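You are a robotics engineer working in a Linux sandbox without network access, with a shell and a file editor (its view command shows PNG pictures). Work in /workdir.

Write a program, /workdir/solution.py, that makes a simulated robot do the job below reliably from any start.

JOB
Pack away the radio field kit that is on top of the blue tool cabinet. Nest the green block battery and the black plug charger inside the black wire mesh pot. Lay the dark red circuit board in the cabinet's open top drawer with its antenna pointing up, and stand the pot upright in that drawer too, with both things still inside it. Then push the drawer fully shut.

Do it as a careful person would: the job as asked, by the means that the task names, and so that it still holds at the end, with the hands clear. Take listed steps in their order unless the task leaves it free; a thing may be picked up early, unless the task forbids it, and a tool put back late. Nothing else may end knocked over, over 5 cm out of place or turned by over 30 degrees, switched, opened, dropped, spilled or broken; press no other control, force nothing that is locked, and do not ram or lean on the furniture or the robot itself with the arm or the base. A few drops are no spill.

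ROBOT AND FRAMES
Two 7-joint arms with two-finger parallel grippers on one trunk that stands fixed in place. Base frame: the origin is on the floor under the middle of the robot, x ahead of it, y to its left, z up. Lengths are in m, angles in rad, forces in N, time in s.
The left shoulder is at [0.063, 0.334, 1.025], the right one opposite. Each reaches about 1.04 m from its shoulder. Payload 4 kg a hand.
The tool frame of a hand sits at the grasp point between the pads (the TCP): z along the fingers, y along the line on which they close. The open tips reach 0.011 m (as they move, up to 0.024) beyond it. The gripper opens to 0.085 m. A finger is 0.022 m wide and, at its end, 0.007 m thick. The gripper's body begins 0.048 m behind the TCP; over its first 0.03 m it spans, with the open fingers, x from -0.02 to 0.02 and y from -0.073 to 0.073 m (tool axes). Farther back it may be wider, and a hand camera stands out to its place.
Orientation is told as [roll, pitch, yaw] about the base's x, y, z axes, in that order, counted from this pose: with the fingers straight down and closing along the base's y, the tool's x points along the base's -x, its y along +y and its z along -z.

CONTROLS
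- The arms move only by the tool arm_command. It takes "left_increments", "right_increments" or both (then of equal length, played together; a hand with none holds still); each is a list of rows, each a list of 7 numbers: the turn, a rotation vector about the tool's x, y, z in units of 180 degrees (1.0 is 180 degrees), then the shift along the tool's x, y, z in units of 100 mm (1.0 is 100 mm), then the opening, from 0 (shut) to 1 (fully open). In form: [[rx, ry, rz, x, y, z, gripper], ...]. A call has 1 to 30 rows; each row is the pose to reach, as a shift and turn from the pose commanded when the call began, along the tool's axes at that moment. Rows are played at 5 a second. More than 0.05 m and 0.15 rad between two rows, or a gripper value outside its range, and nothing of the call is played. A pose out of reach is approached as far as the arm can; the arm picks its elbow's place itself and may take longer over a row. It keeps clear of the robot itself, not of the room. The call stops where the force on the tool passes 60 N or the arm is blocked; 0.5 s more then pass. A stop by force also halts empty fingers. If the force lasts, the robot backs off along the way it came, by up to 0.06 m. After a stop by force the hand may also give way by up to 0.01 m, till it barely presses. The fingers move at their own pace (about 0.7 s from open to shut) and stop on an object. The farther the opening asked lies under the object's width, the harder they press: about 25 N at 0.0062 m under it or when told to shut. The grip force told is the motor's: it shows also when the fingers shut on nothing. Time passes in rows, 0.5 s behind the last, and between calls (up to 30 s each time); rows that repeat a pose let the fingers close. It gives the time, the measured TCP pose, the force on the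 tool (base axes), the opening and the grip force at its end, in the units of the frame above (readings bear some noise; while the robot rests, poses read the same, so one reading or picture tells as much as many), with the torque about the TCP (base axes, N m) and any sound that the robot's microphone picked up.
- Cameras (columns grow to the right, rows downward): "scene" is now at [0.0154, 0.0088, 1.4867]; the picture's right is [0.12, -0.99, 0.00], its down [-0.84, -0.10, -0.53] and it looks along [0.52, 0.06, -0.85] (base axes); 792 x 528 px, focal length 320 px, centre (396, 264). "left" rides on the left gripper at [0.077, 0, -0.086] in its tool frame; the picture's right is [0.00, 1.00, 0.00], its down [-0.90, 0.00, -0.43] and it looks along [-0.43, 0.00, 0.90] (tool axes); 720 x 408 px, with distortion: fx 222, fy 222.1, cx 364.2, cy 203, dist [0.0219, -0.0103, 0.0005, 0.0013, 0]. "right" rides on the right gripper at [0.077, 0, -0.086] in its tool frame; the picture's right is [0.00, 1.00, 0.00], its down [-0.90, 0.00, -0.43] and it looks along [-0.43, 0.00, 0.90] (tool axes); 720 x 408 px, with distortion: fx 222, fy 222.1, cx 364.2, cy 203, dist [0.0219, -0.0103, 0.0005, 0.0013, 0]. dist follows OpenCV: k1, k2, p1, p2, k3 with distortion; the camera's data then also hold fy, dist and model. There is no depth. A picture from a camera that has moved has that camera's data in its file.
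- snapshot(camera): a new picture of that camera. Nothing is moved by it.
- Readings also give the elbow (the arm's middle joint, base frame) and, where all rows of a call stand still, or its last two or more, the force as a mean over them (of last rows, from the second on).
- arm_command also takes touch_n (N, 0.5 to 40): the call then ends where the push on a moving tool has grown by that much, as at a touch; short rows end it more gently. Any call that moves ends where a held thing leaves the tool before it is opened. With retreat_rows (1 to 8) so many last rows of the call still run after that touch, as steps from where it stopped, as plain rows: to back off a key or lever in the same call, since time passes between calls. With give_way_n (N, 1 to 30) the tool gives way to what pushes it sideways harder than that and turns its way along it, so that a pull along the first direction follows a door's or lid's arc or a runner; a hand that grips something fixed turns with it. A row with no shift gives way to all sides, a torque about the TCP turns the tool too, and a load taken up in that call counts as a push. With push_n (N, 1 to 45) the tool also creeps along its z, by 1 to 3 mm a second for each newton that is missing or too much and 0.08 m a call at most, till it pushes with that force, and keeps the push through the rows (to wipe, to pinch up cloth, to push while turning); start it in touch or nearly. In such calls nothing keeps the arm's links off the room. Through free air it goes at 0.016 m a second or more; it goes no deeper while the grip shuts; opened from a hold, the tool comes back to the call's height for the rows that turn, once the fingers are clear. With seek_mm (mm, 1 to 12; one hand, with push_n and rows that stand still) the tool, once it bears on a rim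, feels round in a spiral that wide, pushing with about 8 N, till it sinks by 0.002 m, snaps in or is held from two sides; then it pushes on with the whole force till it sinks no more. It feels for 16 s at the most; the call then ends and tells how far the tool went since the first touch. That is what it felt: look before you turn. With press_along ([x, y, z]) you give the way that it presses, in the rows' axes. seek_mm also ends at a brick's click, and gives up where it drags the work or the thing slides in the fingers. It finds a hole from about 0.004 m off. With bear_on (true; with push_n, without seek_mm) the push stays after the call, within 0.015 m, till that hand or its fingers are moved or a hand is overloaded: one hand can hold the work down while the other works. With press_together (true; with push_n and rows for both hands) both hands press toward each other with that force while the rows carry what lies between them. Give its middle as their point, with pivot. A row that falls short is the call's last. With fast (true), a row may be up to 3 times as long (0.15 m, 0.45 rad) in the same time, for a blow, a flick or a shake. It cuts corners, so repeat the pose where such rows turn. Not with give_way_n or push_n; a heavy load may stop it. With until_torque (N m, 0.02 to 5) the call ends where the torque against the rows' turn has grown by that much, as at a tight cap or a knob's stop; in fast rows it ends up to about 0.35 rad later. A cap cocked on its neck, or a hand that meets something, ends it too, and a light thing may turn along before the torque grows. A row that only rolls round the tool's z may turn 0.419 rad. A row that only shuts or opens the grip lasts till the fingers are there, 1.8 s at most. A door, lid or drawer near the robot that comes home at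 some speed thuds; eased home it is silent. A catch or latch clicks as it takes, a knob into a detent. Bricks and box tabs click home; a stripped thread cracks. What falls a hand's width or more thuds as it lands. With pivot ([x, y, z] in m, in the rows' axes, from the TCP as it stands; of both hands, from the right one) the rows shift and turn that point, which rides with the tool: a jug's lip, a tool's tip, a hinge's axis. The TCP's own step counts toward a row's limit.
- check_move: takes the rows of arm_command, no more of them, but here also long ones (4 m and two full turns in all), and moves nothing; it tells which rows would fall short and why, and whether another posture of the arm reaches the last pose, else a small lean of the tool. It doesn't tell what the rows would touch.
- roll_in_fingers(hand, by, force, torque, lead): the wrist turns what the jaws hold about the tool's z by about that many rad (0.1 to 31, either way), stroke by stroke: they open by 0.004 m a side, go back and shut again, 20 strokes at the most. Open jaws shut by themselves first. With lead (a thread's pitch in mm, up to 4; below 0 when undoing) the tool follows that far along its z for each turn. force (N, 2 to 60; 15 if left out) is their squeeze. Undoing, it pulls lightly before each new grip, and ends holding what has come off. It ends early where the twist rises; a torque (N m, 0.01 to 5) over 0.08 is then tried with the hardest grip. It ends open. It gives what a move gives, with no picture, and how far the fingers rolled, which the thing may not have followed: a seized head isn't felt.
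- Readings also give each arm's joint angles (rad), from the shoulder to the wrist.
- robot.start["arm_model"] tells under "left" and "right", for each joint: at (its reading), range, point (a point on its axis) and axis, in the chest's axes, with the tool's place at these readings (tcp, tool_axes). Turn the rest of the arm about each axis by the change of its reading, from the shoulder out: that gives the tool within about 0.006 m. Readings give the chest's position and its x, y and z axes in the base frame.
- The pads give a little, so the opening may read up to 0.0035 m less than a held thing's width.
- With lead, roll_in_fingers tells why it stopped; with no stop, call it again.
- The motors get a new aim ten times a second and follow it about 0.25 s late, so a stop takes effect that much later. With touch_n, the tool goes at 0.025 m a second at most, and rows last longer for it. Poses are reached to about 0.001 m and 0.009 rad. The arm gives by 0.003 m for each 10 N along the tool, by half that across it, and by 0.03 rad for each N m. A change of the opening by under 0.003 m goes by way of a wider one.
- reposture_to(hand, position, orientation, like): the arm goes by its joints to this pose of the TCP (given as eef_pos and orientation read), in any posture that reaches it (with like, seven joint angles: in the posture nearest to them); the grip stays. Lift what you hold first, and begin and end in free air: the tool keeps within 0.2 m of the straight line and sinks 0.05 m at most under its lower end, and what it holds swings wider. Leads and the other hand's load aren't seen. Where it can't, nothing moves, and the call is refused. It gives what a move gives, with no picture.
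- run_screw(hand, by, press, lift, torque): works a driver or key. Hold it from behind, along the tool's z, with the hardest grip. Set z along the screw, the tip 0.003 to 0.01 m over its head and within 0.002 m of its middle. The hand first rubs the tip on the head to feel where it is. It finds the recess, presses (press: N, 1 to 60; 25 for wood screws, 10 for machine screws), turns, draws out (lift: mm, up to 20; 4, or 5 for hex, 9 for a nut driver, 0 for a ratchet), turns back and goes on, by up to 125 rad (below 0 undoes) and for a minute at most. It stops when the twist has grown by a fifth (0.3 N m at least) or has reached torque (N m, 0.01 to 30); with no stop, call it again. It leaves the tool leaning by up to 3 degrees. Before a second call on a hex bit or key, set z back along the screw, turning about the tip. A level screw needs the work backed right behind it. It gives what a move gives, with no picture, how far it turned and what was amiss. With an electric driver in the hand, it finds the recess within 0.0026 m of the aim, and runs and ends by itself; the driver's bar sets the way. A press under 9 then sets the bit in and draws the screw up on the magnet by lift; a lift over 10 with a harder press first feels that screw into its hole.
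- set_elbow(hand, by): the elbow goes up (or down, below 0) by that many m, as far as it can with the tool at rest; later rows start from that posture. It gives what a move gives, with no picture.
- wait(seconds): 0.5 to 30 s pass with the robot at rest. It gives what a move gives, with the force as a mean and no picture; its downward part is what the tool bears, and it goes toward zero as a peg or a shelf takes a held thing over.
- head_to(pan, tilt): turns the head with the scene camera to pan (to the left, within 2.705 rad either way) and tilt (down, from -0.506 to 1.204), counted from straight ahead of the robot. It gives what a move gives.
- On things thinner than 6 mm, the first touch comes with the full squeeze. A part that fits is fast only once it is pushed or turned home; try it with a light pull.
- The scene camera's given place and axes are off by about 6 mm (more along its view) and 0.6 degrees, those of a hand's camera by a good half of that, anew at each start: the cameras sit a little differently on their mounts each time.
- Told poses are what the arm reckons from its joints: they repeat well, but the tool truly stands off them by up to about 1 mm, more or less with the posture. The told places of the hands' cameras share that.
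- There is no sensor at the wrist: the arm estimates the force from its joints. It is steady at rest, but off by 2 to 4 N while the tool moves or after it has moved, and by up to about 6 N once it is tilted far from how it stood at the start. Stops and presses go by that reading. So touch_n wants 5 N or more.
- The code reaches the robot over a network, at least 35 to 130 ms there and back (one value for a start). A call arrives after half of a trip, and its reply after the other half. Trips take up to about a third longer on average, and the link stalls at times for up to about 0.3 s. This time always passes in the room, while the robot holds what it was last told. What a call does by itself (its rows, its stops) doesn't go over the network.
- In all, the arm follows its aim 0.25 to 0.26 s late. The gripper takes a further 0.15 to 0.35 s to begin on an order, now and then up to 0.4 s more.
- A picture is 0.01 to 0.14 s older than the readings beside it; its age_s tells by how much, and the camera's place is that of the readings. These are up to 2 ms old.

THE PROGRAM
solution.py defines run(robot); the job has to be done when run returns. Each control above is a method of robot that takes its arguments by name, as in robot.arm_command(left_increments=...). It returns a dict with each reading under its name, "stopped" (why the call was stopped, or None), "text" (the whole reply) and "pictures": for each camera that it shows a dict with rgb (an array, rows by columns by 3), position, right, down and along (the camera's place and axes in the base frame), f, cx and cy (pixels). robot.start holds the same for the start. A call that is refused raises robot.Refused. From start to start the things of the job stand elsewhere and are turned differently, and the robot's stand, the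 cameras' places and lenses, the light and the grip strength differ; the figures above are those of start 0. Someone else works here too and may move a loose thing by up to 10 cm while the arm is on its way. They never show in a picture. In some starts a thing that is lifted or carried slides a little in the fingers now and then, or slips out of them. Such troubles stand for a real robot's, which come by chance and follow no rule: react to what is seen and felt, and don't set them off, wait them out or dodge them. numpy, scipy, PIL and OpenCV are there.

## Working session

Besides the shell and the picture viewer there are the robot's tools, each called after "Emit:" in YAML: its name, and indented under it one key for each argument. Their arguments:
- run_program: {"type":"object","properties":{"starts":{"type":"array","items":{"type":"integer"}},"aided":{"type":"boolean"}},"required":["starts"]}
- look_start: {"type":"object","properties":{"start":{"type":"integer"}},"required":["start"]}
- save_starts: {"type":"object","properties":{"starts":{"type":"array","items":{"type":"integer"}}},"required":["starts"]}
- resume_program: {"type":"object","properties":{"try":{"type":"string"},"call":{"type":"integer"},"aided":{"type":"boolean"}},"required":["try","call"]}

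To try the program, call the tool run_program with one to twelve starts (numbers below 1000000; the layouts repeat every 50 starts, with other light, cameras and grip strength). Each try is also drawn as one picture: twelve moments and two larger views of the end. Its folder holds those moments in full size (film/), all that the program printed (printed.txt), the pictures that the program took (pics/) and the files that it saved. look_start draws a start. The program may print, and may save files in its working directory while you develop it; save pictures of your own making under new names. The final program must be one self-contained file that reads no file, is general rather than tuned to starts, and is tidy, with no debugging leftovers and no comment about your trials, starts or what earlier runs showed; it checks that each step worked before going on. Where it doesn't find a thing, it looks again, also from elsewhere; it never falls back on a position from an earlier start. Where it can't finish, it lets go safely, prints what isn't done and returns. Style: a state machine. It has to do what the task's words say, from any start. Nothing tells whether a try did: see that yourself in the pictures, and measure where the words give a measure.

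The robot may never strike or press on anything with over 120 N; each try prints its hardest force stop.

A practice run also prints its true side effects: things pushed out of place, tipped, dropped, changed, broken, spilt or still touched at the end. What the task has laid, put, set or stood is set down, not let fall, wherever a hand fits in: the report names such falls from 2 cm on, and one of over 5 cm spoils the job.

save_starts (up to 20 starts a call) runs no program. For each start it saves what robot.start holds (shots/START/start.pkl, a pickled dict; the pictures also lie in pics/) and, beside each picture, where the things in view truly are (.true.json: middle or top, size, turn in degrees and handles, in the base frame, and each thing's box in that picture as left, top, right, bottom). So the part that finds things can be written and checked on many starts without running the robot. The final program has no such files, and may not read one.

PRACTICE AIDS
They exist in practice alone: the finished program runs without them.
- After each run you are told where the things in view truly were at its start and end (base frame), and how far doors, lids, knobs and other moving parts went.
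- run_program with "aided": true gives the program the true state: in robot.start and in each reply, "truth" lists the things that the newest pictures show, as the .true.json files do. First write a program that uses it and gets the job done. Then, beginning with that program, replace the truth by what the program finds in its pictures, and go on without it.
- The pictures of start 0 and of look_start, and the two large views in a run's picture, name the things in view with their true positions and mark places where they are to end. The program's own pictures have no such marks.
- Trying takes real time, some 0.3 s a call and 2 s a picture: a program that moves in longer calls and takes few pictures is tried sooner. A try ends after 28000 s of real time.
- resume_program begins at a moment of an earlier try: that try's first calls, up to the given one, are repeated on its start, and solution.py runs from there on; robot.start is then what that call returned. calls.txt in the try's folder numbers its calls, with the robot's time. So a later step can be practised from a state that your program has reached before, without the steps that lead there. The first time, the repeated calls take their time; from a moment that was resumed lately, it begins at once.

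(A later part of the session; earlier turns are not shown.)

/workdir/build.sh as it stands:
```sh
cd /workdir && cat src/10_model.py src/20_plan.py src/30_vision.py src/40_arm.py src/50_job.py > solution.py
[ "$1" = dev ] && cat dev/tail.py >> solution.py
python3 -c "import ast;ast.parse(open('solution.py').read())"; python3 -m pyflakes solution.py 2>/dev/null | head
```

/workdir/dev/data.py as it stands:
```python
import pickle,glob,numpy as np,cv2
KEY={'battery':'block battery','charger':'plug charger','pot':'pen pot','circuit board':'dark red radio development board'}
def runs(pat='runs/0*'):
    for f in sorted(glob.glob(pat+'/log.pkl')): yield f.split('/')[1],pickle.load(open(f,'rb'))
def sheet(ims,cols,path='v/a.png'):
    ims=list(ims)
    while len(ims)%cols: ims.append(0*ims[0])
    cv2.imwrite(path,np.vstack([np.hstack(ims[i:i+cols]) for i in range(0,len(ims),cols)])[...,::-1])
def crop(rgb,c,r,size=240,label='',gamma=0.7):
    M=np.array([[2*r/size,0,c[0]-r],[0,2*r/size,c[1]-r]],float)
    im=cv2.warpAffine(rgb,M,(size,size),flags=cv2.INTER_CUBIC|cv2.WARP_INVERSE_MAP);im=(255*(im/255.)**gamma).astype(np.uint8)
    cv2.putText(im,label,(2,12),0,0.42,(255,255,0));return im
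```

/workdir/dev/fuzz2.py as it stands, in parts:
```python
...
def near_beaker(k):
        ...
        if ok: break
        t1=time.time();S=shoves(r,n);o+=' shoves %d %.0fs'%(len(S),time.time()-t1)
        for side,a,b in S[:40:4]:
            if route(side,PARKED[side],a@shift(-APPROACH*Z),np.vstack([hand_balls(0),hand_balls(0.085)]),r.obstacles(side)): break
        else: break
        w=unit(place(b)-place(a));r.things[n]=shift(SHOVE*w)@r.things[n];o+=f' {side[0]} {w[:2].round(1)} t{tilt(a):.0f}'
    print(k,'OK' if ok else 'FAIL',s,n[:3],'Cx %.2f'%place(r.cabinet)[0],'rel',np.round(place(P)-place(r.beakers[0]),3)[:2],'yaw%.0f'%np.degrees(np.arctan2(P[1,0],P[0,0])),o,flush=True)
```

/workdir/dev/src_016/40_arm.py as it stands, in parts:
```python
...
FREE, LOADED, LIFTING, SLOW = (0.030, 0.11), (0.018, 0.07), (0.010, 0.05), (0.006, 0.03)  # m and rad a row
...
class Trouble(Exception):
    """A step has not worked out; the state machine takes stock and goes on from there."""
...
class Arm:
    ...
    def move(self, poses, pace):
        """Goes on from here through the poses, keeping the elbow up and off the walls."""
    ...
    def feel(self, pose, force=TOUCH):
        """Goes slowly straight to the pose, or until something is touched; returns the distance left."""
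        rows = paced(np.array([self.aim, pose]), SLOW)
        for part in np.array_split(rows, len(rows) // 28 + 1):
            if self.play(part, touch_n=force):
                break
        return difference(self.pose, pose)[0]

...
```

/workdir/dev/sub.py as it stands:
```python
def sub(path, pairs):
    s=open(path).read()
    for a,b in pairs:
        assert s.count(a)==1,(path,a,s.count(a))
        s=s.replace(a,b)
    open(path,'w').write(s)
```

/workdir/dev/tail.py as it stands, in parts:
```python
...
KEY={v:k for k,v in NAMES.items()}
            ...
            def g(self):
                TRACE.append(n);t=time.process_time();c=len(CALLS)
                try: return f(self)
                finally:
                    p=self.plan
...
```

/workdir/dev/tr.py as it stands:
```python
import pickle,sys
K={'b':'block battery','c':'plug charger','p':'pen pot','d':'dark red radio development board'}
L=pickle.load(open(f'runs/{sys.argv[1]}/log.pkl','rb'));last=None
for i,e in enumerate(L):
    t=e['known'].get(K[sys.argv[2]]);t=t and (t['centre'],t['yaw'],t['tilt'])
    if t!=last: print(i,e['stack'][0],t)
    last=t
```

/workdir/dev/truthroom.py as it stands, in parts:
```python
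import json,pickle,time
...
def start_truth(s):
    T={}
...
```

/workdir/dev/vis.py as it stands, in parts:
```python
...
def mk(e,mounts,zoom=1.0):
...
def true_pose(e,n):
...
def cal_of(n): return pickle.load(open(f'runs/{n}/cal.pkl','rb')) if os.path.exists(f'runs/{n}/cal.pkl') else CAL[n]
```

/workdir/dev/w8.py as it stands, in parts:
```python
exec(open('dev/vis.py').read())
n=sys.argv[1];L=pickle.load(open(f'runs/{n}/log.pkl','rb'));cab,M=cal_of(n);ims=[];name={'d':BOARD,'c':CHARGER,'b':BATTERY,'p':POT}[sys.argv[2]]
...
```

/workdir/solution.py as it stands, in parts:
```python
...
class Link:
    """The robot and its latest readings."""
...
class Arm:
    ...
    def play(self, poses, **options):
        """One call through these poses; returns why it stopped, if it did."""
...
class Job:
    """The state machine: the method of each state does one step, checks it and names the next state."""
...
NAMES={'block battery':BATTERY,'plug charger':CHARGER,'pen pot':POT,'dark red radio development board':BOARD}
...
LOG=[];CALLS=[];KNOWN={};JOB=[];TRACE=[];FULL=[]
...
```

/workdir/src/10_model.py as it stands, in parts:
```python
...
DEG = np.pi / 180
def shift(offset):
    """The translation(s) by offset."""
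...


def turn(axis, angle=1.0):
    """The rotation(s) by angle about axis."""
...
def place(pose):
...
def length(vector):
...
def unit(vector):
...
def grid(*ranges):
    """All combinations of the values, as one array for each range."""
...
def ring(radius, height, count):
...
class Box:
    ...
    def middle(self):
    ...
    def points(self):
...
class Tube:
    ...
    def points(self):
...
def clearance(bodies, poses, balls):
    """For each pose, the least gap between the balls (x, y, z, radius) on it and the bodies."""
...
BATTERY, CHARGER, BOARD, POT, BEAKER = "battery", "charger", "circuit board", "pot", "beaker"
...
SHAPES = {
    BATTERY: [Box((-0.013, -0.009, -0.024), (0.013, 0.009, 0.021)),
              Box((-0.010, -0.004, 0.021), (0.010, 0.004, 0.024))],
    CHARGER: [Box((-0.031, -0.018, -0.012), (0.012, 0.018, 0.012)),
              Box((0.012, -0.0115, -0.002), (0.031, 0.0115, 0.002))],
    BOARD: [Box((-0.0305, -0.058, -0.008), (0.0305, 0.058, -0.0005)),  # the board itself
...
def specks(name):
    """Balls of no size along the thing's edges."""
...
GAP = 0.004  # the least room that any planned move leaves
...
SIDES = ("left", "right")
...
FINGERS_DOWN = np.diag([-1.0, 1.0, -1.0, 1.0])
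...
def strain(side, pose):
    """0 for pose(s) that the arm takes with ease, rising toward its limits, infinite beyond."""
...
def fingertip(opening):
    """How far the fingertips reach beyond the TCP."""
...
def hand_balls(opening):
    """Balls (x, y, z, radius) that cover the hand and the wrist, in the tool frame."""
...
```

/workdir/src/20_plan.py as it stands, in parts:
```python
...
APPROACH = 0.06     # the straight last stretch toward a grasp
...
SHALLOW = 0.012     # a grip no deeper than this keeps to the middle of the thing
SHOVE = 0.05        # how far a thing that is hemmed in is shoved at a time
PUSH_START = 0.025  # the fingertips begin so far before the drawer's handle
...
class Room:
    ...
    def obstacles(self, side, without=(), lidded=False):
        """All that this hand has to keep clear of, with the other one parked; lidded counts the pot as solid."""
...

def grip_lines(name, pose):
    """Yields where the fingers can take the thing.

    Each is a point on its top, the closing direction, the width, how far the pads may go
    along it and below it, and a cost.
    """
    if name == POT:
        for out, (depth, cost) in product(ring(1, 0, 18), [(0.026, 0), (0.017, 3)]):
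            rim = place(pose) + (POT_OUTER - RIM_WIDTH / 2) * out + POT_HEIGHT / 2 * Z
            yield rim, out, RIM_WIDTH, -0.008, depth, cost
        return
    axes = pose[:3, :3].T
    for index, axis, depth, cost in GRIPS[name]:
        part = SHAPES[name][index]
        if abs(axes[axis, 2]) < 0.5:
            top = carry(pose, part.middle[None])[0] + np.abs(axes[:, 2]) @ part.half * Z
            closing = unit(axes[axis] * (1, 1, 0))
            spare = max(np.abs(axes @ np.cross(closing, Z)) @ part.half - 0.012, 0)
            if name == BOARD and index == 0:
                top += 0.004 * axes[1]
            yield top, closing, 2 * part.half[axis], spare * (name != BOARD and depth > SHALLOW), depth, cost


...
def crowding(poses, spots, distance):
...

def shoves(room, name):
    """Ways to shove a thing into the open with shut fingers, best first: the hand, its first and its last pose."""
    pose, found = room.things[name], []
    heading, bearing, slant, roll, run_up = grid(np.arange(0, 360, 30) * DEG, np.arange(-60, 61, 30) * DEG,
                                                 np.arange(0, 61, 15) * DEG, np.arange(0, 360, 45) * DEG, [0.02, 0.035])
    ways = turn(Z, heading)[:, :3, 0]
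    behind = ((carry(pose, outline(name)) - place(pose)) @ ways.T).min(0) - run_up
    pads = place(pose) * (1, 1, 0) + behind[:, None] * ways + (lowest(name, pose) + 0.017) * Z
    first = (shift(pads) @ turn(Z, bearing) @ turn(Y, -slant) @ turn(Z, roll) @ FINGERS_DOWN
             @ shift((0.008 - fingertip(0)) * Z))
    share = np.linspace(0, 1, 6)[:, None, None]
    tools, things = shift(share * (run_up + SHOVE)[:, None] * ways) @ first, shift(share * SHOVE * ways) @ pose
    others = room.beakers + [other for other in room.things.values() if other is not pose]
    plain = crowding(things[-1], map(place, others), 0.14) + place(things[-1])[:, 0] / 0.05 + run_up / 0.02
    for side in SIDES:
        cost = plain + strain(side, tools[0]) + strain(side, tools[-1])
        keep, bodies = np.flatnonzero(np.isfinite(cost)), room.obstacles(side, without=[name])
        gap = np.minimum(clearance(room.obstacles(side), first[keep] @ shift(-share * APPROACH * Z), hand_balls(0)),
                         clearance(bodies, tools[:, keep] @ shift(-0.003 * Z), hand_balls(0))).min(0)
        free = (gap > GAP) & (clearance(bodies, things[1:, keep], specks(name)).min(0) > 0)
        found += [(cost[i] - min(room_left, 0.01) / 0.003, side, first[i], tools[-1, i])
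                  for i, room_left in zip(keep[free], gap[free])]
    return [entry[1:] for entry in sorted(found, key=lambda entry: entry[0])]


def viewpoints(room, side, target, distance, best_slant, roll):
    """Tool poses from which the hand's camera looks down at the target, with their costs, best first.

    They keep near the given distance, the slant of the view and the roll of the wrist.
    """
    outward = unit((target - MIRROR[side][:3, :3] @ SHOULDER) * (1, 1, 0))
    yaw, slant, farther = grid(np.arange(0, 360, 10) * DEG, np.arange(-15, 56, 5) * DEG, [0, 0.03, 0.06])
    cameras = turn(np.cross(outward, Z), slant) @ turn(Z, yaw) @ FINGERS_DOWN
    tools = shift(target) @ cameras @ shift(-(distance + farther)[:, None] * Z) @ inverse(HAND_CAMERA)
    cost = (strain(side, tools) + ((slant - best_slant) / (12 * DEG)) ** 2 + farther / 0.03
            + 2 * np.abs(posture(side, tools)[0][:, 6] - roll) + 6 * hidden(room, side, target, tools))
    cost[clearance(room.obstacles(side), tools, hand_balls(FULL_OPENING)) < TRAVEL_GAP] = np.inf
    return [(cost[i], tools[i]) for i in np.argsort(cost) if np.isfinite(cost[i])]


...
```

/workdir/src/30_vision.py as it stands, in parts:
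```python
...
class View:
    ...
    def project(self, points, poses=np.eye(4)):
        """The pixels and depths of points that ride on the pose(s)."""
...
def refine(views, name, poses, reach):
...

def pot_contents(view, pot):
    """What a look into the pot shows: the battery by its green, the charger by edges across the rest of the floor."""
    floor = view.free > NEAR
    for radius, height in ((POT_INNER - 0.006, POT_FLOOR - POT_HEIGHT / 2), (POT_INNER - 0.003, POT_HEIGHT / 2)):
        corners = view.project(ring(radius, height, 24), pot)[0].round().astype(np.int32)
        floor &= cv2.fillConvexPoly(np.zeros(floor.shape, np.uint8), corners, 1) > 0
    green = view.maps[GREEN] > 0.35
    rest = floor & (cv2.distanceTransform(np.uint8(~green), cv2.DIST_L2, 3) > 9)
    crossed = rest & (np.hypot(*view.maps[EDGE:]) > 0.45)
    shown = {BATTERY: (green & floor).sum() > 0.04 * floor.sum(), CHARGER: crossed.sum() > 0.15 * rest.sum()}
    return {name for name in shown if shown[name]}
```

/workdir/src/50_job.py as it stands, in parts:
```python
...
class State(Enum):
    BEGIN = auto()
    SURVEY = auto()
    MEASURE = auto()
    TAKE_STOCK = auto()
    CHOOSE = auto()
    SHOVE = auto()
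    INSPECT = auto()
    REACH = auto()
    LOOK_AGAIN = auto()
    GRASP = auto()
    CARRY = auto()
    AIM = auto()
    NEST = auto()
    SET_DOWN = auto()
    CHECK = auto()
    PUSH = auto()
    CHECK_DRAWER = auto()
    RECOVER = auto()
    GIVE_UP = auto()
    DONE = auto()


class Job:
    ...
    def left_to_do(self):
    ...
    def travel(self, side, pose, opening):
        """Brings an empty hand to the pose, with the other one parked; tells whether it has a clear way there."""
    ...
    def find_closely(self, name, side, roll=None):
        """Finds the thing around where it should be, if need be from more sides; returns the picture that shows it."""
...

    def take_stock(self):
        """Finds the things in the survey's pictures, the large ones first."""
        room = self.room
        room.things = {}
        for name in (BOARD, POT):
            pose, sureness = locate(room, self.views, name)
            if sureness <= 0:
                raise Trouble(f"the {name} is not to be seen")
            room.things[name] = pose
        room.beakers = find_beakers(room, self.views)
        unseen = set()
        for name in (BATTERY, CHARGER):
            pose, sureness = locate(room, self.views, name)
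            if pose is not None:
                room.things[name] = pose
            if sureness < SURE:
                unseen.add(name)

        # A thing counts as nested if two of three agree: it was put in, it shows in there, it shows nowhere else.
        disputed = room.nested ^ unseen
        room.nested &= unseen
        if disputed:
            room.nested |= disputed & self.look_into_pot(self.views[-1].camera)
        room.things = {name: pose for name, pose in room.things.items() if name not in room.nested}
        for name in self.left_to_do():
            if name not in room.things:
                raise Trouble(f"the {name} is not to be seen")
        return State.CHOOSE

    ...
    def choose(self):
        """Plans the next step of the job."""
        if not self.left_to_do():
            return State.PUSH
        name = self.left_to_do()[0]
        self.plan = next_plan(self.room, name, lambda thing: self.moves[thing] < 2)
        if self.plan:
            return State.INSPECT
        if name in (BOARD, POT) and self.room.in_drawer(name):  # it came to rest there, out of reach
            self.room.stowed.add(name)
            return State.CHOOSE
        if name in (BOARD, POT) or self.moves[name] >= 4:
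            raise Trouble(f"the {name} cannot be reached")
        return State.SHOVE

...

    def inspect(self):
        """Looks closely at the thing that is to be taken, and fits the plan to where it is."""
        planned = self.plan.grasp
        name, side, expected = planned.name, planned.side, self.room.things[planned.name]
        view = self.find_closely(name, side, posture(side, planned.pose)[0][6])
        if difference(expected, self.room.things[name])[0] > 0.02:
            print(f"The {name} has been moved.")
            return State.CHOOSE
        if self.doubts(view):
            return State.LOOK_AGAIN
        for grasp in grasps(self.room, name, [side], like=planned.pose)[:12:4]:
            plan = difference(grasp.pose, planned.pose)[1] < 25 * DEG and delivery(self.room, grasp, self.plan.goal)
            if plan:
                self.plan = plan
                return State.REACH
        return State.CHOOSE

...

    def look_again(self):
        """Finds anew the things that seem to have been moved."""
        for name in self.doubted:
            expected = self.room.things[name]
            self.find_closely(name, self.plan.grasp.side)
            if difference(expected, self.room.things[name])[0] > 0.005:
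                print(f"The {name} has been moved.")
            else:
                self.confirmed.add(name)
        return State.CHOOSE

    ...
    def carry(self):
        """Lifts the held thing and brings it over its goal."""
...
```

```bash
cd /workdir && python3 - <<'EOF'
import sys,re; sys.path.insert(0,'dev')
from sub import sub
s=open('src/20_plan.py').read()
a,b=s.index('def shoves('),s.index('def viewpoints(')
s=s[:a]+'''def drags(room, name):
    """Ways to drag a thing into the open under the shut fingers, best first: the hand, its pose on it and the shift."""
    pose, found = room.things[name], []
    bearing, slant, roll = grid(np.arange(-60, 61, 15) * DEG, np.arange(0, 61, 7.5) * DEG, np.arange(0, 360, 30) * DEG)
    tools = turn(Z, bearing) @ turn(Y, -slant) @ turn(Z, roll) @ FINGERS_DOWN
    tips = carry(tools, Box((-0.011, -0.007, fingertip(0)), (0.011, 0.007, fingertip(0))).points())
    tools = shift(top_of(SHAPES[name][0], pose) - tips[np.arange(len(tools)), tips[..., 2].argmin(1)]) @ tools
    others = map(place, room.beakers + [other for other in room.things.values() if other is not pose])
    ways = ring(DRAG, 0, 12)
    plain = crowding(shift(ways) @ pose, others, 0.15) + ways[:, 0] / DRAG
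    share, lift = grid(np.linspace(0, 1, 4), np.linspace(0, APPROACH, 4))
    for side, (way, extra) in product(SIDES, zip(ways, plain)):
        bodies, offsets = room.obstacles(side, without=[name]), np.outer(share, way) + np.outer(lift, Z)
        cost = extra + slant + strain(side, tools) + strain(side, shift(way + APPROACH * Z) @ tools)
        keep = np.flatnonzero(np.isfinite(cost))
        keep = keep[clearance(bodies, tools[keep], hand_balls(0)) > GAP]
        if clearance(bodies, shift(offsets[share > 0]) @ pose, specks(name)).min() > 0:
            gap = clearance(bodies, shift(offsets[:, None]) @ tools[keep], hand_balls(0)).min(0)
            cost[keep] += np.maximum(0.015 - gap, 0) / 0.004
            found += [(cost[i], side, tools[i], way) for i in keep[gap > GAP]]
    return [entry[1:] for entry in sorted(found, key=lambda entry: entry[0])]


'''+s[b:]
open('src/20_plan.py','w').write(s)
sub('src/20_plan.py',[("SHOVE = 0.05        # how far a thing that is hemmed in is shoved at a time","DRAG = 0.05         # how far a thing that is hemmed in is dragged at a time"),
("""            top = carry(pose, part.middle[None])[0] + np.abs(axes[:, 2]) @ part.half * Z
            closing = unit(axes[axis] * (1, 1, 0))
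""","""            top, closing = top_of(part, pose), unit(axes[axis] * (1, 1, 0))
"""),
("def grip_lines(name, pose):",'''def top_of(box, pose):
    return carry(pose, box.middle[None])[0] + np.abs(pose[2, :3]) @ box.half * Z


def grip_lines(name, pose):''')])
s=open('src/50_job.py').read()
a,b=s.index('        return State.SHOVE'),s.index('    def inspect(')
s=s[:a]+'''        return State.DRAG

    def drag(self):
        """Drags a small thing that the fingers cannot get round into the open, pressing lightly on its top."""
        name = self.left_to_do()[0]
        self.moves[name] += 1
        for side, touch, way in drags(self.room, name)[:40:4]:
            if self.travel(side, shift(APPROACH * Z) @ touch, 0):
                arm = self.arms[side]
                if arm.feel(shift(-0.005 * Z) @ touch) < 0.012:
                    arm.move(shift(np.outer([0, 1], way) - 0.002 * Z) @ arm.pose, SLOW)
                arm.move([shift(APPROACH * Z) @ arm.pose], SLOW)
                self.find_closely(name, side)
                return State.CHOOSE
        raise Trouble(f"the {name} is hemmed in")

'''+s[b:]
s=s.replace('    SHOVE = auto()','    DRAG = auto()')
open('src/50_job.py','w').write(s)
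sub('dev/fuzz2.py',[("S=shoves(r,n)","S=drags(r,n)"),("a@shift(-APPROACH*Z)","shift(APPROACH*Z)@a"),("w=unit(place(b)-place(a));r.things[n]=shift(SHOVE*w)","w=unit(b);r.things[n]=shift(b)")])
EOF
sh build.sh dev
export OMP_NUM_THREADS=1; (timeout 400 python3 dev/fuzz2.py 26 34 52 58 70 76 $(seq 80 2 130) > /tmp/fa.txt 2>&1 & timeout 400 python3 dev/fuzz2.py 27 49 55 59 63 67 79 $(seq 81 2 131) > /tmp/fb.txt 2>&1; wait); cat /tmp/fa.txt /tmp/fb.txt | wc -l; grep -h "shove\|Err\|File" /tmp/fa.txt /tmp/fb.txt
```

```text
65
26 OK 34 bat Cx 0.78 rel [-0.022  0.047] yaw-74  shoves 498 2s r [-0.9  0.5] t45 bat c0>3
34 OK 2 bat Cx 0.73 rel [ 0.002 -0.058] yaw-99  shoves 397 3s l [-0. -1.] t23 bat c0>3
52 FAIL 13 cha Cx 0.88 rel [ 0.028 -0.058] yaw6  shoves 0 0s
58 OK 20 bat Cx 0.78 rel [ 0.004 -0.058] yaw84  shoves 697 3s l [-0.5 -0.9] t23 bat c0>3
70 OK 17 bat Cx 0.73 rel [-0.013 -0.055] yaw-104  shoves 274 2s l [-1.  0.] t38 bat c4>7
76 FAIL 22 cha Cx 0.93 rel [ 0.037 -0.064] yaw-71  shoves 0 0s
82 OK 27 bat Cx 0.93 rel [ 0.019 -0.055] yaw122  shoves 23 1s l [-0.9 -0.5] t60 bat c2>5
116 OK 9 bat Cx 0.98 rel [ 0.005 -0.083] yaw21  shoves 93 1s l [ 0.5 -0.9] t52 shoves 52 0s l [-0. -1.] t53 bat c17>4 bat c1>6
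118 OK 28 cha Cx 0.83 rel [0.03  0.067] yaw12  shoves 496 2s l [-0.9  0.5] t23 cha c3>7
27 OK 12 bat Cx 0.78 rel [ 0.022 -0.06 ] yaw73  shoves 460 2s r [-0.5 -0.9] t23 bat c0>4
49 OK 36 cha Cx 0.93 rel [0.038 0.067] yaw39  shoves 58 0s l [-0.9  0.5] t38 cha c20>2 cha c0>7
55 OK 23 bat Cx 0.93 rel [-0.034 -0.066] yaw20  shoves 926 4s l [-0.5 -0.9] t30 bat c3>6
59 OK 36 bat Cx 0.93 rel [ 0.02  -0.062] yaw-77  shoves 74 1s l [-0.9 -0.5] t60 bat c0>6
63 OK 18 cha Cx 0.88 rel [ 0.03  -0.048] yaw-157  shoves 6 0s r [-0. -1.] t53 cha c4>7
67 OK 31 bat Cx 0.88 rel [0.002 0.068] yaw119  shoves 437 2s l [-0.9  0.5] t30 bat c1>5
79 OK 4 cha Cx 0.93 rel [0.021 0.079] yaw14  shoves 243 1s l [-1.  0.] t38 cha c0>8
83 OK 29 bat Cx 0.98 rel [0.027 0.067] yaw123  shoves 54 0s l [-0.9  0.5] t45 bat c3>9
109 OK 22 cha Cx 0.93 rel [-0.007 -0.076] yaw133  shoves 19 0s l [ 0.5 -0.9] t45 pot c1>2 cha c8>3 cha c0>7
123 OK 9 cha Cx 0.98 rel [-0.026  0.071] yaw-107  shoves 521 1s l [-1.  0.] t38 cha c6>10
```

```bash
cd /workdir && cat > /tmp/d.py <<'EOF'
import sys
sys.argv=['x']
exec(open('dev/fuzz2.py').read())
for k in (52,76,63):
    s,name,room=near_beaker(k);pose=room.things[name]
    for off in (0,0.005,0.01):
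        bearing, slant, roll = grid(np.arange(-60, 61, 15) * DEG, np.arange(0, 68, 7.5) * DEG, np.arange(0, 360, 15) * DEG)
        tools = turn(Z, bearing) @ turn(Y, -slant) @ turn(Z, roll) @ FINGERS_DOWN
        tips = carry(tools, Box((-0.011, -0.007, fingertip(0)), (0.011, 0.007, fingertip(0))).points())
        tools = shift(top_of(SHAPES[name][0], pose) -off*Y- tips[np.arange(len(tools)), tips[..., 2].argmin(1)]) @ tools
        for side in SIDES:
            ok=np.isfinite(strain(side,tools));g=clearance(room.obstacles(side,without=[name]),tools,hand_balls(0));g[~ok]=-1;i=g.argmax()
            print(k,off,side,ok.sum(),(g>GAP).sum(),g[i].round(4),np.degrees([bearing[i],slant[i],roll[i]]).round())
EOF
python3 /tmp/d.py
```

```text
52 0 left 784 3 0.0063 [-15.  22.  90.]
52 0 right 299 0 0.0002 [ 60.  53. 150.]
52 0.005 left 767 5 0.0084 [-15.  22.  90.]
52 0.005 right 311 0 0.004 [ 60.  53. 150.]
52 0.01 left 765 5 0.0075 [-30.  22.  90.]
52 0.01 right 312 3 0.007 [ 60.  53. 150.]
76 0 left 457 4 0.0104 [ 15.  45. 105.]
76 0 right 157 0 -0.002 [ 15.  53. 240.]
76 0.005 left 451 7 0.0107 [ 15.  45. 105.]
76 0.005 right 164 0 -0.0014 [ 45.  60. 180.]
76 0.01 left 432 10 0.0127 [  0.  38. 105.]
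76 0.01 right 174 0 0.0007 [45. 53. 75.]
63 0 left 719 4 0.0079 [ 30.  38. 105.]
63 0 right 209 19 0.0201 [ 60.  68. 180.]
63 0.005 left 711 5 0.0118 [ 30.  45. 105.]
63 0.005 right 216 28 0.0237 [ 60.  68. 180.]
63 0.01 left 704 20 0.0157 [ 30.  38. 105.]
63 0.01 right 223 38 0.024 [ 60.  68. 180.]
```

```bash
cd /workdir && python3 - <<'EOF'
import sys,re; sys.path.insert(0,'dev')
from sub import sub
s=open('src/20_plan.py').read()
a,b=s.index('def drags('),s.index('def viewpoints(')
s=s[:a]+'''def drags(room, name):
    """Ways to drag a thing into the open under the shut fingers, best first: the hand, its pose on it and the shift."""
    pose, found = room.things[name], []
    bearing, slant, roll = grid(np.arange(-60, 61, 15) * DEG, np.arange(0, 68, 7.5) * DEG, np.arange(0, 360, 15) * DEG)
    tools = turn(Z, bearing) @ turn(Y, -slant) @ turn(Z, roll) @ FINGERS_DOWN
    tips = carry(tools, Box((-0.011, -0.007, fingertip(0)), (0.011, 0.007, fingertip(0))).points())
    tools = shift(top_of(SHAPES[name][0], pose) - tips[np.arange(len(tools)), tips[..., 2].argmin(1)]) @ tools
    others = [place(other) for other in room.beakers + list(room.things.values()) if other is not pose]
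    share, back = grid(np.linspace(0.1, 1.1, 4), np.linspace(0, APPROACH, 3))  # the fingers bear ahead of its middle
    for side, way in product(SIDES, ring(DRAG, 0, 12)):
        bodies = room.obstacles(side, without=[name])
        if clearance(bodies, shift(np.outer(share, way)) @ pose, specks(name)).min() < -0.002:
            continue
        paths = shift(np.outer(share, way)[:, None]) @ tools @ shift(-np.outer(back, Z)[:, None])
        cost = slant + strain(side, paths[[0, -3]]).sum(0) + crowding(shift([way]) @ pose, others, 0.15) + way[0] / DRAG
        keep = np.flatnonzero(np.isfinite(cost))
        keep = keep[clearance(bodies, paths[0, keep], hand_balls(0)) > GAP]
        gap = clearance(bodies, paths[:, keep], hand_balls(0)).min(0)
        cost[keep] += np.maximum(0.015 - gap, 0) / 0.004
        found += [(cost[i], side, paths[0, i], way) for i in keep[gap > GAP]]
    return [entry[1:] for entry in sorted(found, key=lambda entry: entry[0])]


'''+s[b:]
open('src/20_plan.py','w').write(s)
sub('src/50_job.py',[("""            if self.travel(side, shift(APPROACH * Z) @ touch, 0):
                arm = self.arms[side]
                if arm.feel(shift(-0.005 * Z) @ touch) < 0.012:
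                    arm.move(shift(np.outer([0, 1], way) - 0.002 * Z) @ arm.pose, SLOW)
                arm.move([shift(APPROACH * Z) @ arm.pose], SLOW)
""","""            if self.travel(side, touch @ shift(-APPROACH * Z), 0):
                arm = self.arms[side]
                if arm.feel(touch @ shift(0.008 * Z)) < 0.016:
                    arm.move(shift(np.outer([0, 1], way) - 0.002 * Z) @ arm.pose, SLOW)
                arm.move([arm.pose @ shift(-APPROACH * Z)], SLOW)
""")])
sub('dev/fuzz2.py',[("shift(APPROACH*Z)@a","a@shift(-APPROACH*Z)")])
EOF
sh build.sh dev
export OMP_NUM_THREADS=1; (timeout 400 python3 dev/fuzz2.py 26 34 52 58 70 76 82 116 118 > /tmp/fa.txt 2>&1 & timeout 400 python3 dev/fuzz2.py 27 49 55 59 63 67 79 83 109 123 > /tmp/fb.txt 2>&1; wait); cat /tmp/fa.txt /tmp/fb.txt | cut -c1-7,45-
```

```text
26 OK 3-74  shoves 1296 4s r [-0.9  0.5] t38 bat c0>3
34 OK 299  shoves 1584 5s l [-0. -1.] t8 bat c0>3
52 FAILaw6  shoves 0 1s
58 OK 284  shoves 2515 6s l [-0.5 -0.9] t23 bat c0>3
70 OK 1-104  shoves 965 4s l [-1.  0.] t38 bat c4>7
76 FAILaw-71  shoves 0 0s
82 OK 2122  shoves 110 1s l [-0.9 -0.5] t45 bat c2>5
116 OK 21  shoves 165 1s l [-0. -1.] t45 shoves 174 1s l [-0. -1.] t45 bat c10>5 bat c0>8
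118 OK 2  shoves 1113 2s l [-0.9  0.5] t15 cha c3>7
27 OK 173  shoves 1255 4s l [-0.5 -0.9] t23 bat c0>4
49 OK 3  shoves 127 0s l [-0.9  0.5] t38 cha c20>2 cha c0>7
55 OK 220  shoves 1833 5s l [-0.5 -0.9] t30 bat c3>6
59 OK 3-77  shoves 174 1s r [-0.9 -0.5] t60 bat c0>6
63 OK 1-157  shoves 56 1s r [-0. -1.] t68 cha c4>7
67 OK 39  shoves 966 2s l [-0.9  0.5] t23 bat c1>5
79 OK 4 shoves 463 1s l [-1.  0.] t38 cha c0>8
83 OK 23  shoves 105 0s l [-0.9  0.5] t45 bat c3>9
109 OK w133  shoves 41 1s l [-0.9  0.5] t30 pot c1>3 cha c37>2 cha c0>7
123 OK -107  shoves 1255 2s l [-1.  0.] t38 cha c6>10
```

Emit:
resume_program:
  try: "018_start1031"
  call: 87
  aided: true

```text
start 1031: the program ran to its end; ended at 435 s after 125 calls; force stops 0; side effects: none; picture: runs/021_start1031/film.png
truly, at the start (base frame, m): block battery middle [0.769, 0.067, 0.874], turned 99.0 degrees; pen pot middle [0.743, -0.049, 0.899], turned 32.0 degrees; plug charger middle [0.849, 0.136, 0.862], turned -1.0 degrees; dark red radio development board middle [0.726, -0.227, 0.858], turned 6.0 degrees; top tool cabinet drawer inside top [0.666, 0.01, 0.706], turned -90.0 degrees; top tool cabinet drawer middle [0.569, 0.01, 0.741], slid to 0.2 (shut 0.0, open 0.375)
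truly, at the end (base frame, m): block battery middle [0.79, 0.059, 0.719], turned -65.0 degrees; pen pot middle [0.797, 0.046, 0.755], turned 42.0 degrees; plug charger middle [0.797, 0.039, 0.736], turned -160.0 degrees; dark red radio development board middle [0.759, -0.163, 0.714], turned 6.0 degrees; top tool cabinet drawer middle [0.769, 0.01, 0.741], slid to -0.0 (shut 0.0, open 0.375); TARE key middle [0.611, 0.447, 0.822], slid to -0.0 (shut 0.0, open 0.002)
truly, parts that move: top tool cabinet drawer slides from 0 (shut) to 375 (open) mm: 200 at the start, -0 to 200 on the way, -0 at the end; second tool cabinet drawer slides from 0 (shut) to 375 (open) mm: 0 at the start, 0 to 0 on the way, 0 at the end; TARE key slides from 0 (shut) to 2 (open) mm: -0 at the start, -0 to -0 on the way, -0 at the end; hot plate switch turns from -12 (shut) to 12 (open) degrees: -12 at the start, -12 to -12 on the way, -12 at the end; hot plate heat knob turns from -120 (shut) to 120 (open) degrees: -0 at the start, -0 to -0 on the way, -0 at the end
   locate 4 battery n4 s0.00 enan
The charger is in the pot.
The circuit board is in the drawer.
The pot is in the drawer.
The drawer is shut, and the job is done.
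steps 31 pics 18 ['drawer 0.0010000000000000096']
```

```bash
cd /workdir; for r in 1008 1019 1027; do grep "^carry" runs/018_start$r/trace.txt | tail -2| cut -c1-70; done; sh build.sh dev; cat >> solution.py <<'EOF'

_run=run
def run(robot):
    l=Link(robot);JOB.append(Job(robot));TRACE.append('x')
    for s in SIDES:
        a=Arm(l,s)
        if a.width<0.07: a.opening=a.width+0.012;a.play(np.array([a.aim]*5))
    JOB.clear()
    class R:
        start=l.readings;Refused=robot.Refused
        def __getattr__(self,k): return getattr(robot,k)
    global MOST_TROUBLES
    MOST_TROUBLES=2
    try: _run(R())
    finally: print([(k[:8],LOG[4]['known'][k]['centre'],LOG[4]['known'][k]['tilt']) for k in NAMES])
EOF
```

```text
carry calls 81-84 t184 cpu0 circuit board right drawer_places c0>1 w0.
carry calls 103-105 t226 cpu0 pot right drawer_places c0>1 w0.0041
carry calls 84-86 t183 cpu0 circuit board right drawer_places c2>1 w0.
carry calls 106-108 t229 cpu0 pot left drawer_places c0>1 w0.0052
carry calls 89-94 t201 cpu0 circuit board right drawer_places c3>2 w0.
carry calls 114-116 t244 cpu0 pot right drawer_places c1>1 w0.0065
```

Emit:
resume_program:
  try: "018_start1008"
  call: 84
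  aided: true

```text
start 1008: the program ran to its end; ended at 389 s after 92 calls; force stops 0; side effects: none; picture: runs/022_start1008/film.png
truly, at the start (base frame, m): block battery middle [0.831, 0.011, 0.874], turned 23.0 degrees; pen pot middle [0.648, -0.072, 0.899], turned 5.0 degrees; plug charger middle [0.659, 0.254, 0.862], turned 171.0 degrees; dark red radio development board middle [0.678, -0.276, 0.858], turned 66.0 degrees; top tool cabinet drawer inside top [0.616, -0.04, 0.706], turned -90.0 degrees; top tool cabinet drawer middle [0.519, -0.04, 0.741], slid to 0.2 (shut 0.0, open 0.375); stub antenna middle [0.73, -0.258, 0.896], turned 66.0 degrees; radio module middle [0.717, -0.266, 0.867], turned 66.0 degrees; TARE key middle [0.561, 0.397, 0.822], slid to -0.0 (shut 0.0, open 0.002); empty beaker middle [0.8, 0.16, 0.897], turned -90.0 degrees
truly, at the end (base frame, m): pen pot middle [0.739, -0.003, 0.755], turned 21.0 degrees; plug charger middle [0.735, -0.005, 0.739], turned 22.0 degrees; dark red radio development board middle [0.705, -0.214, 0.714], turned 2.0 degrees; top tool cabinet drawer middle [0.719, -0.04, 0.741], slid to 0.0 (shut 0.0, open 0.375); TARE key middle [0.561, 0.397, 0.822], slid to -0.0 (shut 0.0, open 0.002)
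truly, parts that move: top tool cabinet drawer slides from 0 (shut) to 375 (open) mm: 200 at the start, -0 to 200 on the way, 0 at the end; TARE key slides from 0 (shut) to 2 (open) mm: -0 at the start, -0 to -0 on the way, -0 at the end; hot plate switch turns from -12 (shut) to 12 (open) degrees: -12 at the start, -12 to -12 on the way, -12 at the end; hot plate heat knob turns from -120 (shut) to 120 (open) degrees: -0 at the start, -0 to -0 on the way, -0 at the end; hot plate cooling rotor turns from 0 (shut) to 360 (open) degrees: 0 at the start, 0 to 0 on the way, 0 at the end; second tool cabinet drawer slides from 0 (shut) to 375 (open) mm: 0 at the start, 0 to 0 on the way, 0 at the end
   locate 4 battery n4 s0.00 enan
   locate 4 charger n4 s0.02 e58.7
The circuit board is in the drawer.
The pot is in the drawer.
The drawer is shut, and the job is done.
steps 22 pics 13 ['drawer -0.0014999999999999927']
[('block ba', [0.664, -0.076, 0.863], 90), ('plug cha', [0.645, -0.076, 0.883], 40), ('pen pot', [0.649, -0.075, 0.899], 0), ('dark red', [0.496, -0.215, 0.714], 0)]
```

Emit:
resume_program:
  try: "018_start1019"
  call: 86
  aided: true

```text
start 1019: the program ran to its end; ended at 371 s after 88 calls; force stops 0; side effects: none; picture: runs/023_start1019/film.png
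truly, at the start (base frame, m): block battery middle [0.75, 0.25, 0.874], turned 73.0 degrees; pen pot middle [0.717, 0.044, 0.899], turned 124.0 degrees; plug charger middle [0.697, 0.255, 0.862], turned -83.0 degrees; dark red radio development board middle [0.733, -0.268, 0.858], turned 91.0 degrees; top tool cabinet drawer inside top [0.666, 0.01, 0.706], turned -90.0 degrees; top tool cabinet drawer middle [0.569, 0.01, 0.741], slid to 0.2 (shut 0.0, open 0.375)
truly, at the end (base frame, m): top tool cabinet drawer middle [0.769, 0.01, 0.741], slid to -0.0 (shut 0.0, open 0.375); TARE key middle [0.611, 0.447, 0.822], slid to -0.0 (shut 0.0, open 0.002)
truly, parts that move: top tool cabinet drawer slides from 0 (shut) to 375 (open) mm: 200 at the start, -0 to 200 on the way, -0 at the end; TARE key slides from 0 (shut) to 2 (open) mm: -0 at the start, -0 to -0 on the way, -0 at the end; hot plate switch turns from -12 (shut) to 12 (open) degrees: -12 at the start, -12 to -12 on the way, -12 at the end; hot plate heat knob turns from -120 (shut) to 120 (open) degrees: -0 at the start, -0 to -0 on the way, -0 at the end; second tool cabinet drawer slides from 0 (shut) to 375 (open) mm: 0 at the start, 0 to 0 on the way, 0 at the end; hot plate cooling rotor turns from 0 (shut) to 360 (open) degrees: 0 at the start, 0 to 0 on the way, 0 at the end
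   locate 4 battery n4 s0.00 enan
   locate 4 charger n4 s0.03 e65.2
The circuit board is in the drawer.
The pot is in the drawer.
The drawer is shut, and the job is done.
steps 22 pics 13 ['drawer -0.0004999999999999918']
[('block ba', [0.702, 0.04, 0.867], 90), ('plug cha', [0.728, 0.044, 0.885], 90), ('pen pot', [0.718, 0.042, 0.899], 0), ('dark red', [0.549, -0.133, 0.714], 0)]
```

Emit:
resume_program:
  try: "018_start1027"
  call: 116
  aided: true

```text
start 1027: the program ran to its end; ended at 438 s after 86 calls; force stops 0; side effects: none; picture: runs/024_start1027/film.png
truly, at the start (base frame, m): block battery middle [0.792, 0.1, 0.874], turned -20.0 degrees; pen pot middle [0.743, -0.053, 0.899], turned 26.0 degrees; plug charger middle [0.752, 0.18, 0.862], turned 70.0 degrees; dark red radio development board middle [0.762, -0.188, 0.859], turned 43.0 degrees; top tool cabinet drawer inside top [0.716, -0.04, 0.706], turned -90.0 degrees; top tool cabinet drawer middle [0.619, -0.04, 0.741], slid to 0.2 (shut 0.0, open 0.375)
truly, at the end (base frame, m): block battery middle [0.831, 0.02, 0.719], turned -128.0 degrees; pen pot middle [0.84, 0.031, 0.755], turned 42.0 degrees; plug charger middle [0.84, 0.036, 0.739], turned -178.0 degrees; dark red radio development board middle [0.807, -0.215, 0.714], turned 148.0 degrees; top tool cabinet drawer middle [0.819, -0.04, 0.741], slid to -0.0 (shut 0.0, open 0.375)
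truly, parts that move: top tool cabinet drawer slides from 0 (shut) to 375 (open) mm: 200 at the start, -0 to 200 on the way, -0 at the end; TARE key slides from 0 (shut) to 2 (open) mm: -0 at the start, -0 to -0 on the way, -0 at the end; hot plate switch turns from -12 (shut) to 12 (open) degrees: -12 at the start, -12 to -12 on the way, -12 at the end; hot plate heat knob turns from -120 (shut) to 120 (open) degrees: -0 at the start, -0 to -0 on the way, -0 at the end; second tool cabinet drawer slides from 0 (shut) to 375 (open) mm: 0 at the start, 0 to 0 on the way, 0 at the end; third tool cabinet drawer slides from 0 (shut) to 375 (open) mm: 0 at the start, 0 to 0 on the way, 0 at the end; fourth tool cabinet drawer slides from 0 (shut) to 375 (open) mm: 0 at the start, 0 to 0 on the way, 0 at the end
   locate 4 circuit board n4 s0.07 e1.2
   locate 4 battery n4 s0.00 enan
   locate 4 charger n4 s0.05 e191.4
The circuit board is in the drawer.
The pot is in the drawer.
The drawer is shut, and the job is done.
steps 22 pics 13 ['drawer 8.673617379884035e-18']
[('block ba', [0.63, 0.004, 0.719], 90), ('plug cha', [0.64, 0.019, 0.739], 40), ('pen pot', [0.639, 0.014, 0.755], 0), ('dark red', [0.619, -0.18, 0.714], 0)]
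```

```bash
cd /workdir && grep -n "pot" runs/018_start1018/trace.txt | sed -n '18,60p' | grep grasp; python3 dev/tr.py 018_start1018 c | tail -4; cat > dev/w9.py <<'EOF'
exec(open('dev/vis.py').read())
import inspect
src=open('src/30_vision.py').read();src=src[src.index('def pot_contents'):].replace('    shown = {','    return (green & floor).sum()/floor.sum(), crossed.sum()/max(rest.sum(),1)\n    shown = {');exec(src)
R={0:[],1:[],2:[]}
for n,L in runs('runs/0[12]*'):
    if n<'015': continue
    cab,M=cal_of(n)
    for i,e in enumerate(L):
        if e['cam']=='scene' or e.get('holding') or KEY[POT] not in e['truth'] or e['stack'][0] not in('check','inspect','look_again','take_stock'): continue
        T=true_pose(e,POT);v=mk(e,M);px,d=v.project(place(T)[None])
        if d[0]>0.3 or length(px[0]-v.centre)>25 or e['truth'][KEY[POT]]['tilt']>5: continue
        P=refine([v],POT,T[None],0.006)[0][0]
        R[len(e['nested'])].append((*pot_contents(v,P),n,i))
for k,r in R.items():
    for j in (0,1):
        s=sorted(r,key=lambda x:x[j]);print(k,'green' if j==0 else 'crossed',len(s),[(round(x[j],2),x[2][4:],x[3]) for x in s[:3]+s[-3:]])
EOF
python3 dev/w9.py
```

```text
102:grasp calls 209-211 t420 cpu0 pot left drawer_places c0>1 w0.0281
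116:grasp calls 247-250 t486 cpu0 pot left drawer_places c0>1 w0.0049
31 check ([0.709, 0.108, 0.902], 147.0, 90)
37 survey ([0.709, 0.108, 0.902], 148.0, 90)
45 check ([0.573, 0.085, 0.759], 138.0, 90)
46 check_drawer ([0.78, 0.085, 0.759], 138.0, 90)
0 green 9 [(np.float64(0.0), 'start109', 5), (np.float64(0.0), 'start109', 7), (np.float64(0.0), 'start322', 5), (np.float64(0.37), 'start1019', 5), (np.float64(0.39), 'start1001', 17), (np.float64(0.53), 'start1031', 5)]
0 crossed 9 [(np.float64(0.0), 'start109', 5), (np.float64(0.0), 'start109', 7), (np.float64(0.01), 'start322', 5), (np.float64(0.45), 'start1008', 5), (np.float64(0.46), 'start1019', 5), (np.float64(0.56), 'start1027', 5)]
1 green 34 [(np.float64(0.21), 'start1010', 8), (np.float64(0.27), 'start1007', 8), (np.float64(0.29), 'start1003', 8), (np.float64(0.54), 'start1002', 8), (np.float64(0.55), 'start75', 20), (np.float64(0.56), 'start1006', 8)]
1 crossed 34 [(np.float64(0.0), 'start50', 53), (np.float64(0.0), 'start109', 11), (np.float64(0.0), 'start1003', 8), (np.float64(0.21), 'start1008', 8), (np.float64(0.32), 'start136', 16), (np.float64(0.42), 'start530', 8)]
2 green 111 [(np.float64(0.0), 'start1007', 12), (np.float64(0.0), 'start1007', 16), (np.float64(0.0), 'start1007', 18), (np.float64(0.47), 'start1020', 16), (np.float64(0.5), 'start1020', 12), (np.float64(0.52), 'start1004', 34)]
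2 crossed 111 [(np.float64(0.24), 'start75', 28), (np.float64(0.24), 'start1003', 12), (np.float64(0.27), 'start1003', 16), (np.float64(0.81), 'start530', 21), (np.float64(0.83), 'start109', 21), (np.float64(0.83), 'start1004', 16)]
```

```bash
cd /workdir && ls && cat build.sh && wc -l src/*.py dev/tail.py && cat dev/w9.py
```

```text
__pycache__
build.sh
dev
mont.py
pics
runs
shots
solution.py
src
start0
tab.py
tab2.py
v
cd /workdir && cat src/10_model.py src/20_plan.py src/30_vision.py src/40_arm.py src/50_job.py > solution.py
[ "$1" = dev ] && cat dev/tail.py >> solution.py
python3 -c "import ast;ast.parse(open('solution.py').read())"; python3 -m pyflakes solution.py 2>/dev/null | head
  319 src/10_model.py
  455 src/20_plan.py
  430 src/30_vision.py
  105 src/40_arm.py
  454 src/50_job.py
   56 dev/tail.py
 1819 total
exec(open('dev/vis.py').read())
import inspect
src=open('src/30_vision.py').read();src=src[src.index('def pot_contents'):].replace('    shown = {','    return (green & floor).sum()/floor.sum(), crossed.sum()/max(rest.sum(),1)\n    shown = {');exec(src)
R={0:[],1:[],2:[]}
for n,L in runs('runs/0[12]*'):
    if n<'015': continue
    cab,M=cal_of(n)
    for i,e in enumerate(L):
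        if e['cam']=='scene' or e.get('holding') or KEY[POT] not in e['truth'] or e['stack'][0] not in('check','inspect','look_again','take_stock'): continue
        T=true_pose(e,POT);v=mk(e,M);px,d=v.project(place(T)[None])
        if d[0]>0.3 or length(px[0]-v.centre)>25 or e['truth'][KEY[POT]]['tilt']>5: continue
        P=refine([v],POT,T[None],0.006)[0][0]
        R[len(e['nested'])].append((*pot_contents(v,P),n,i))
for k,r in R.items():
    for j in (0,1):
        s=sorted(r,key=lambda x:x[j]);print(k,'green' if j==0 else 'crossed',len(s),[(round(x[j],2),x[2][4:],x[3]) for x in s[:3]+s[-3:]])
```

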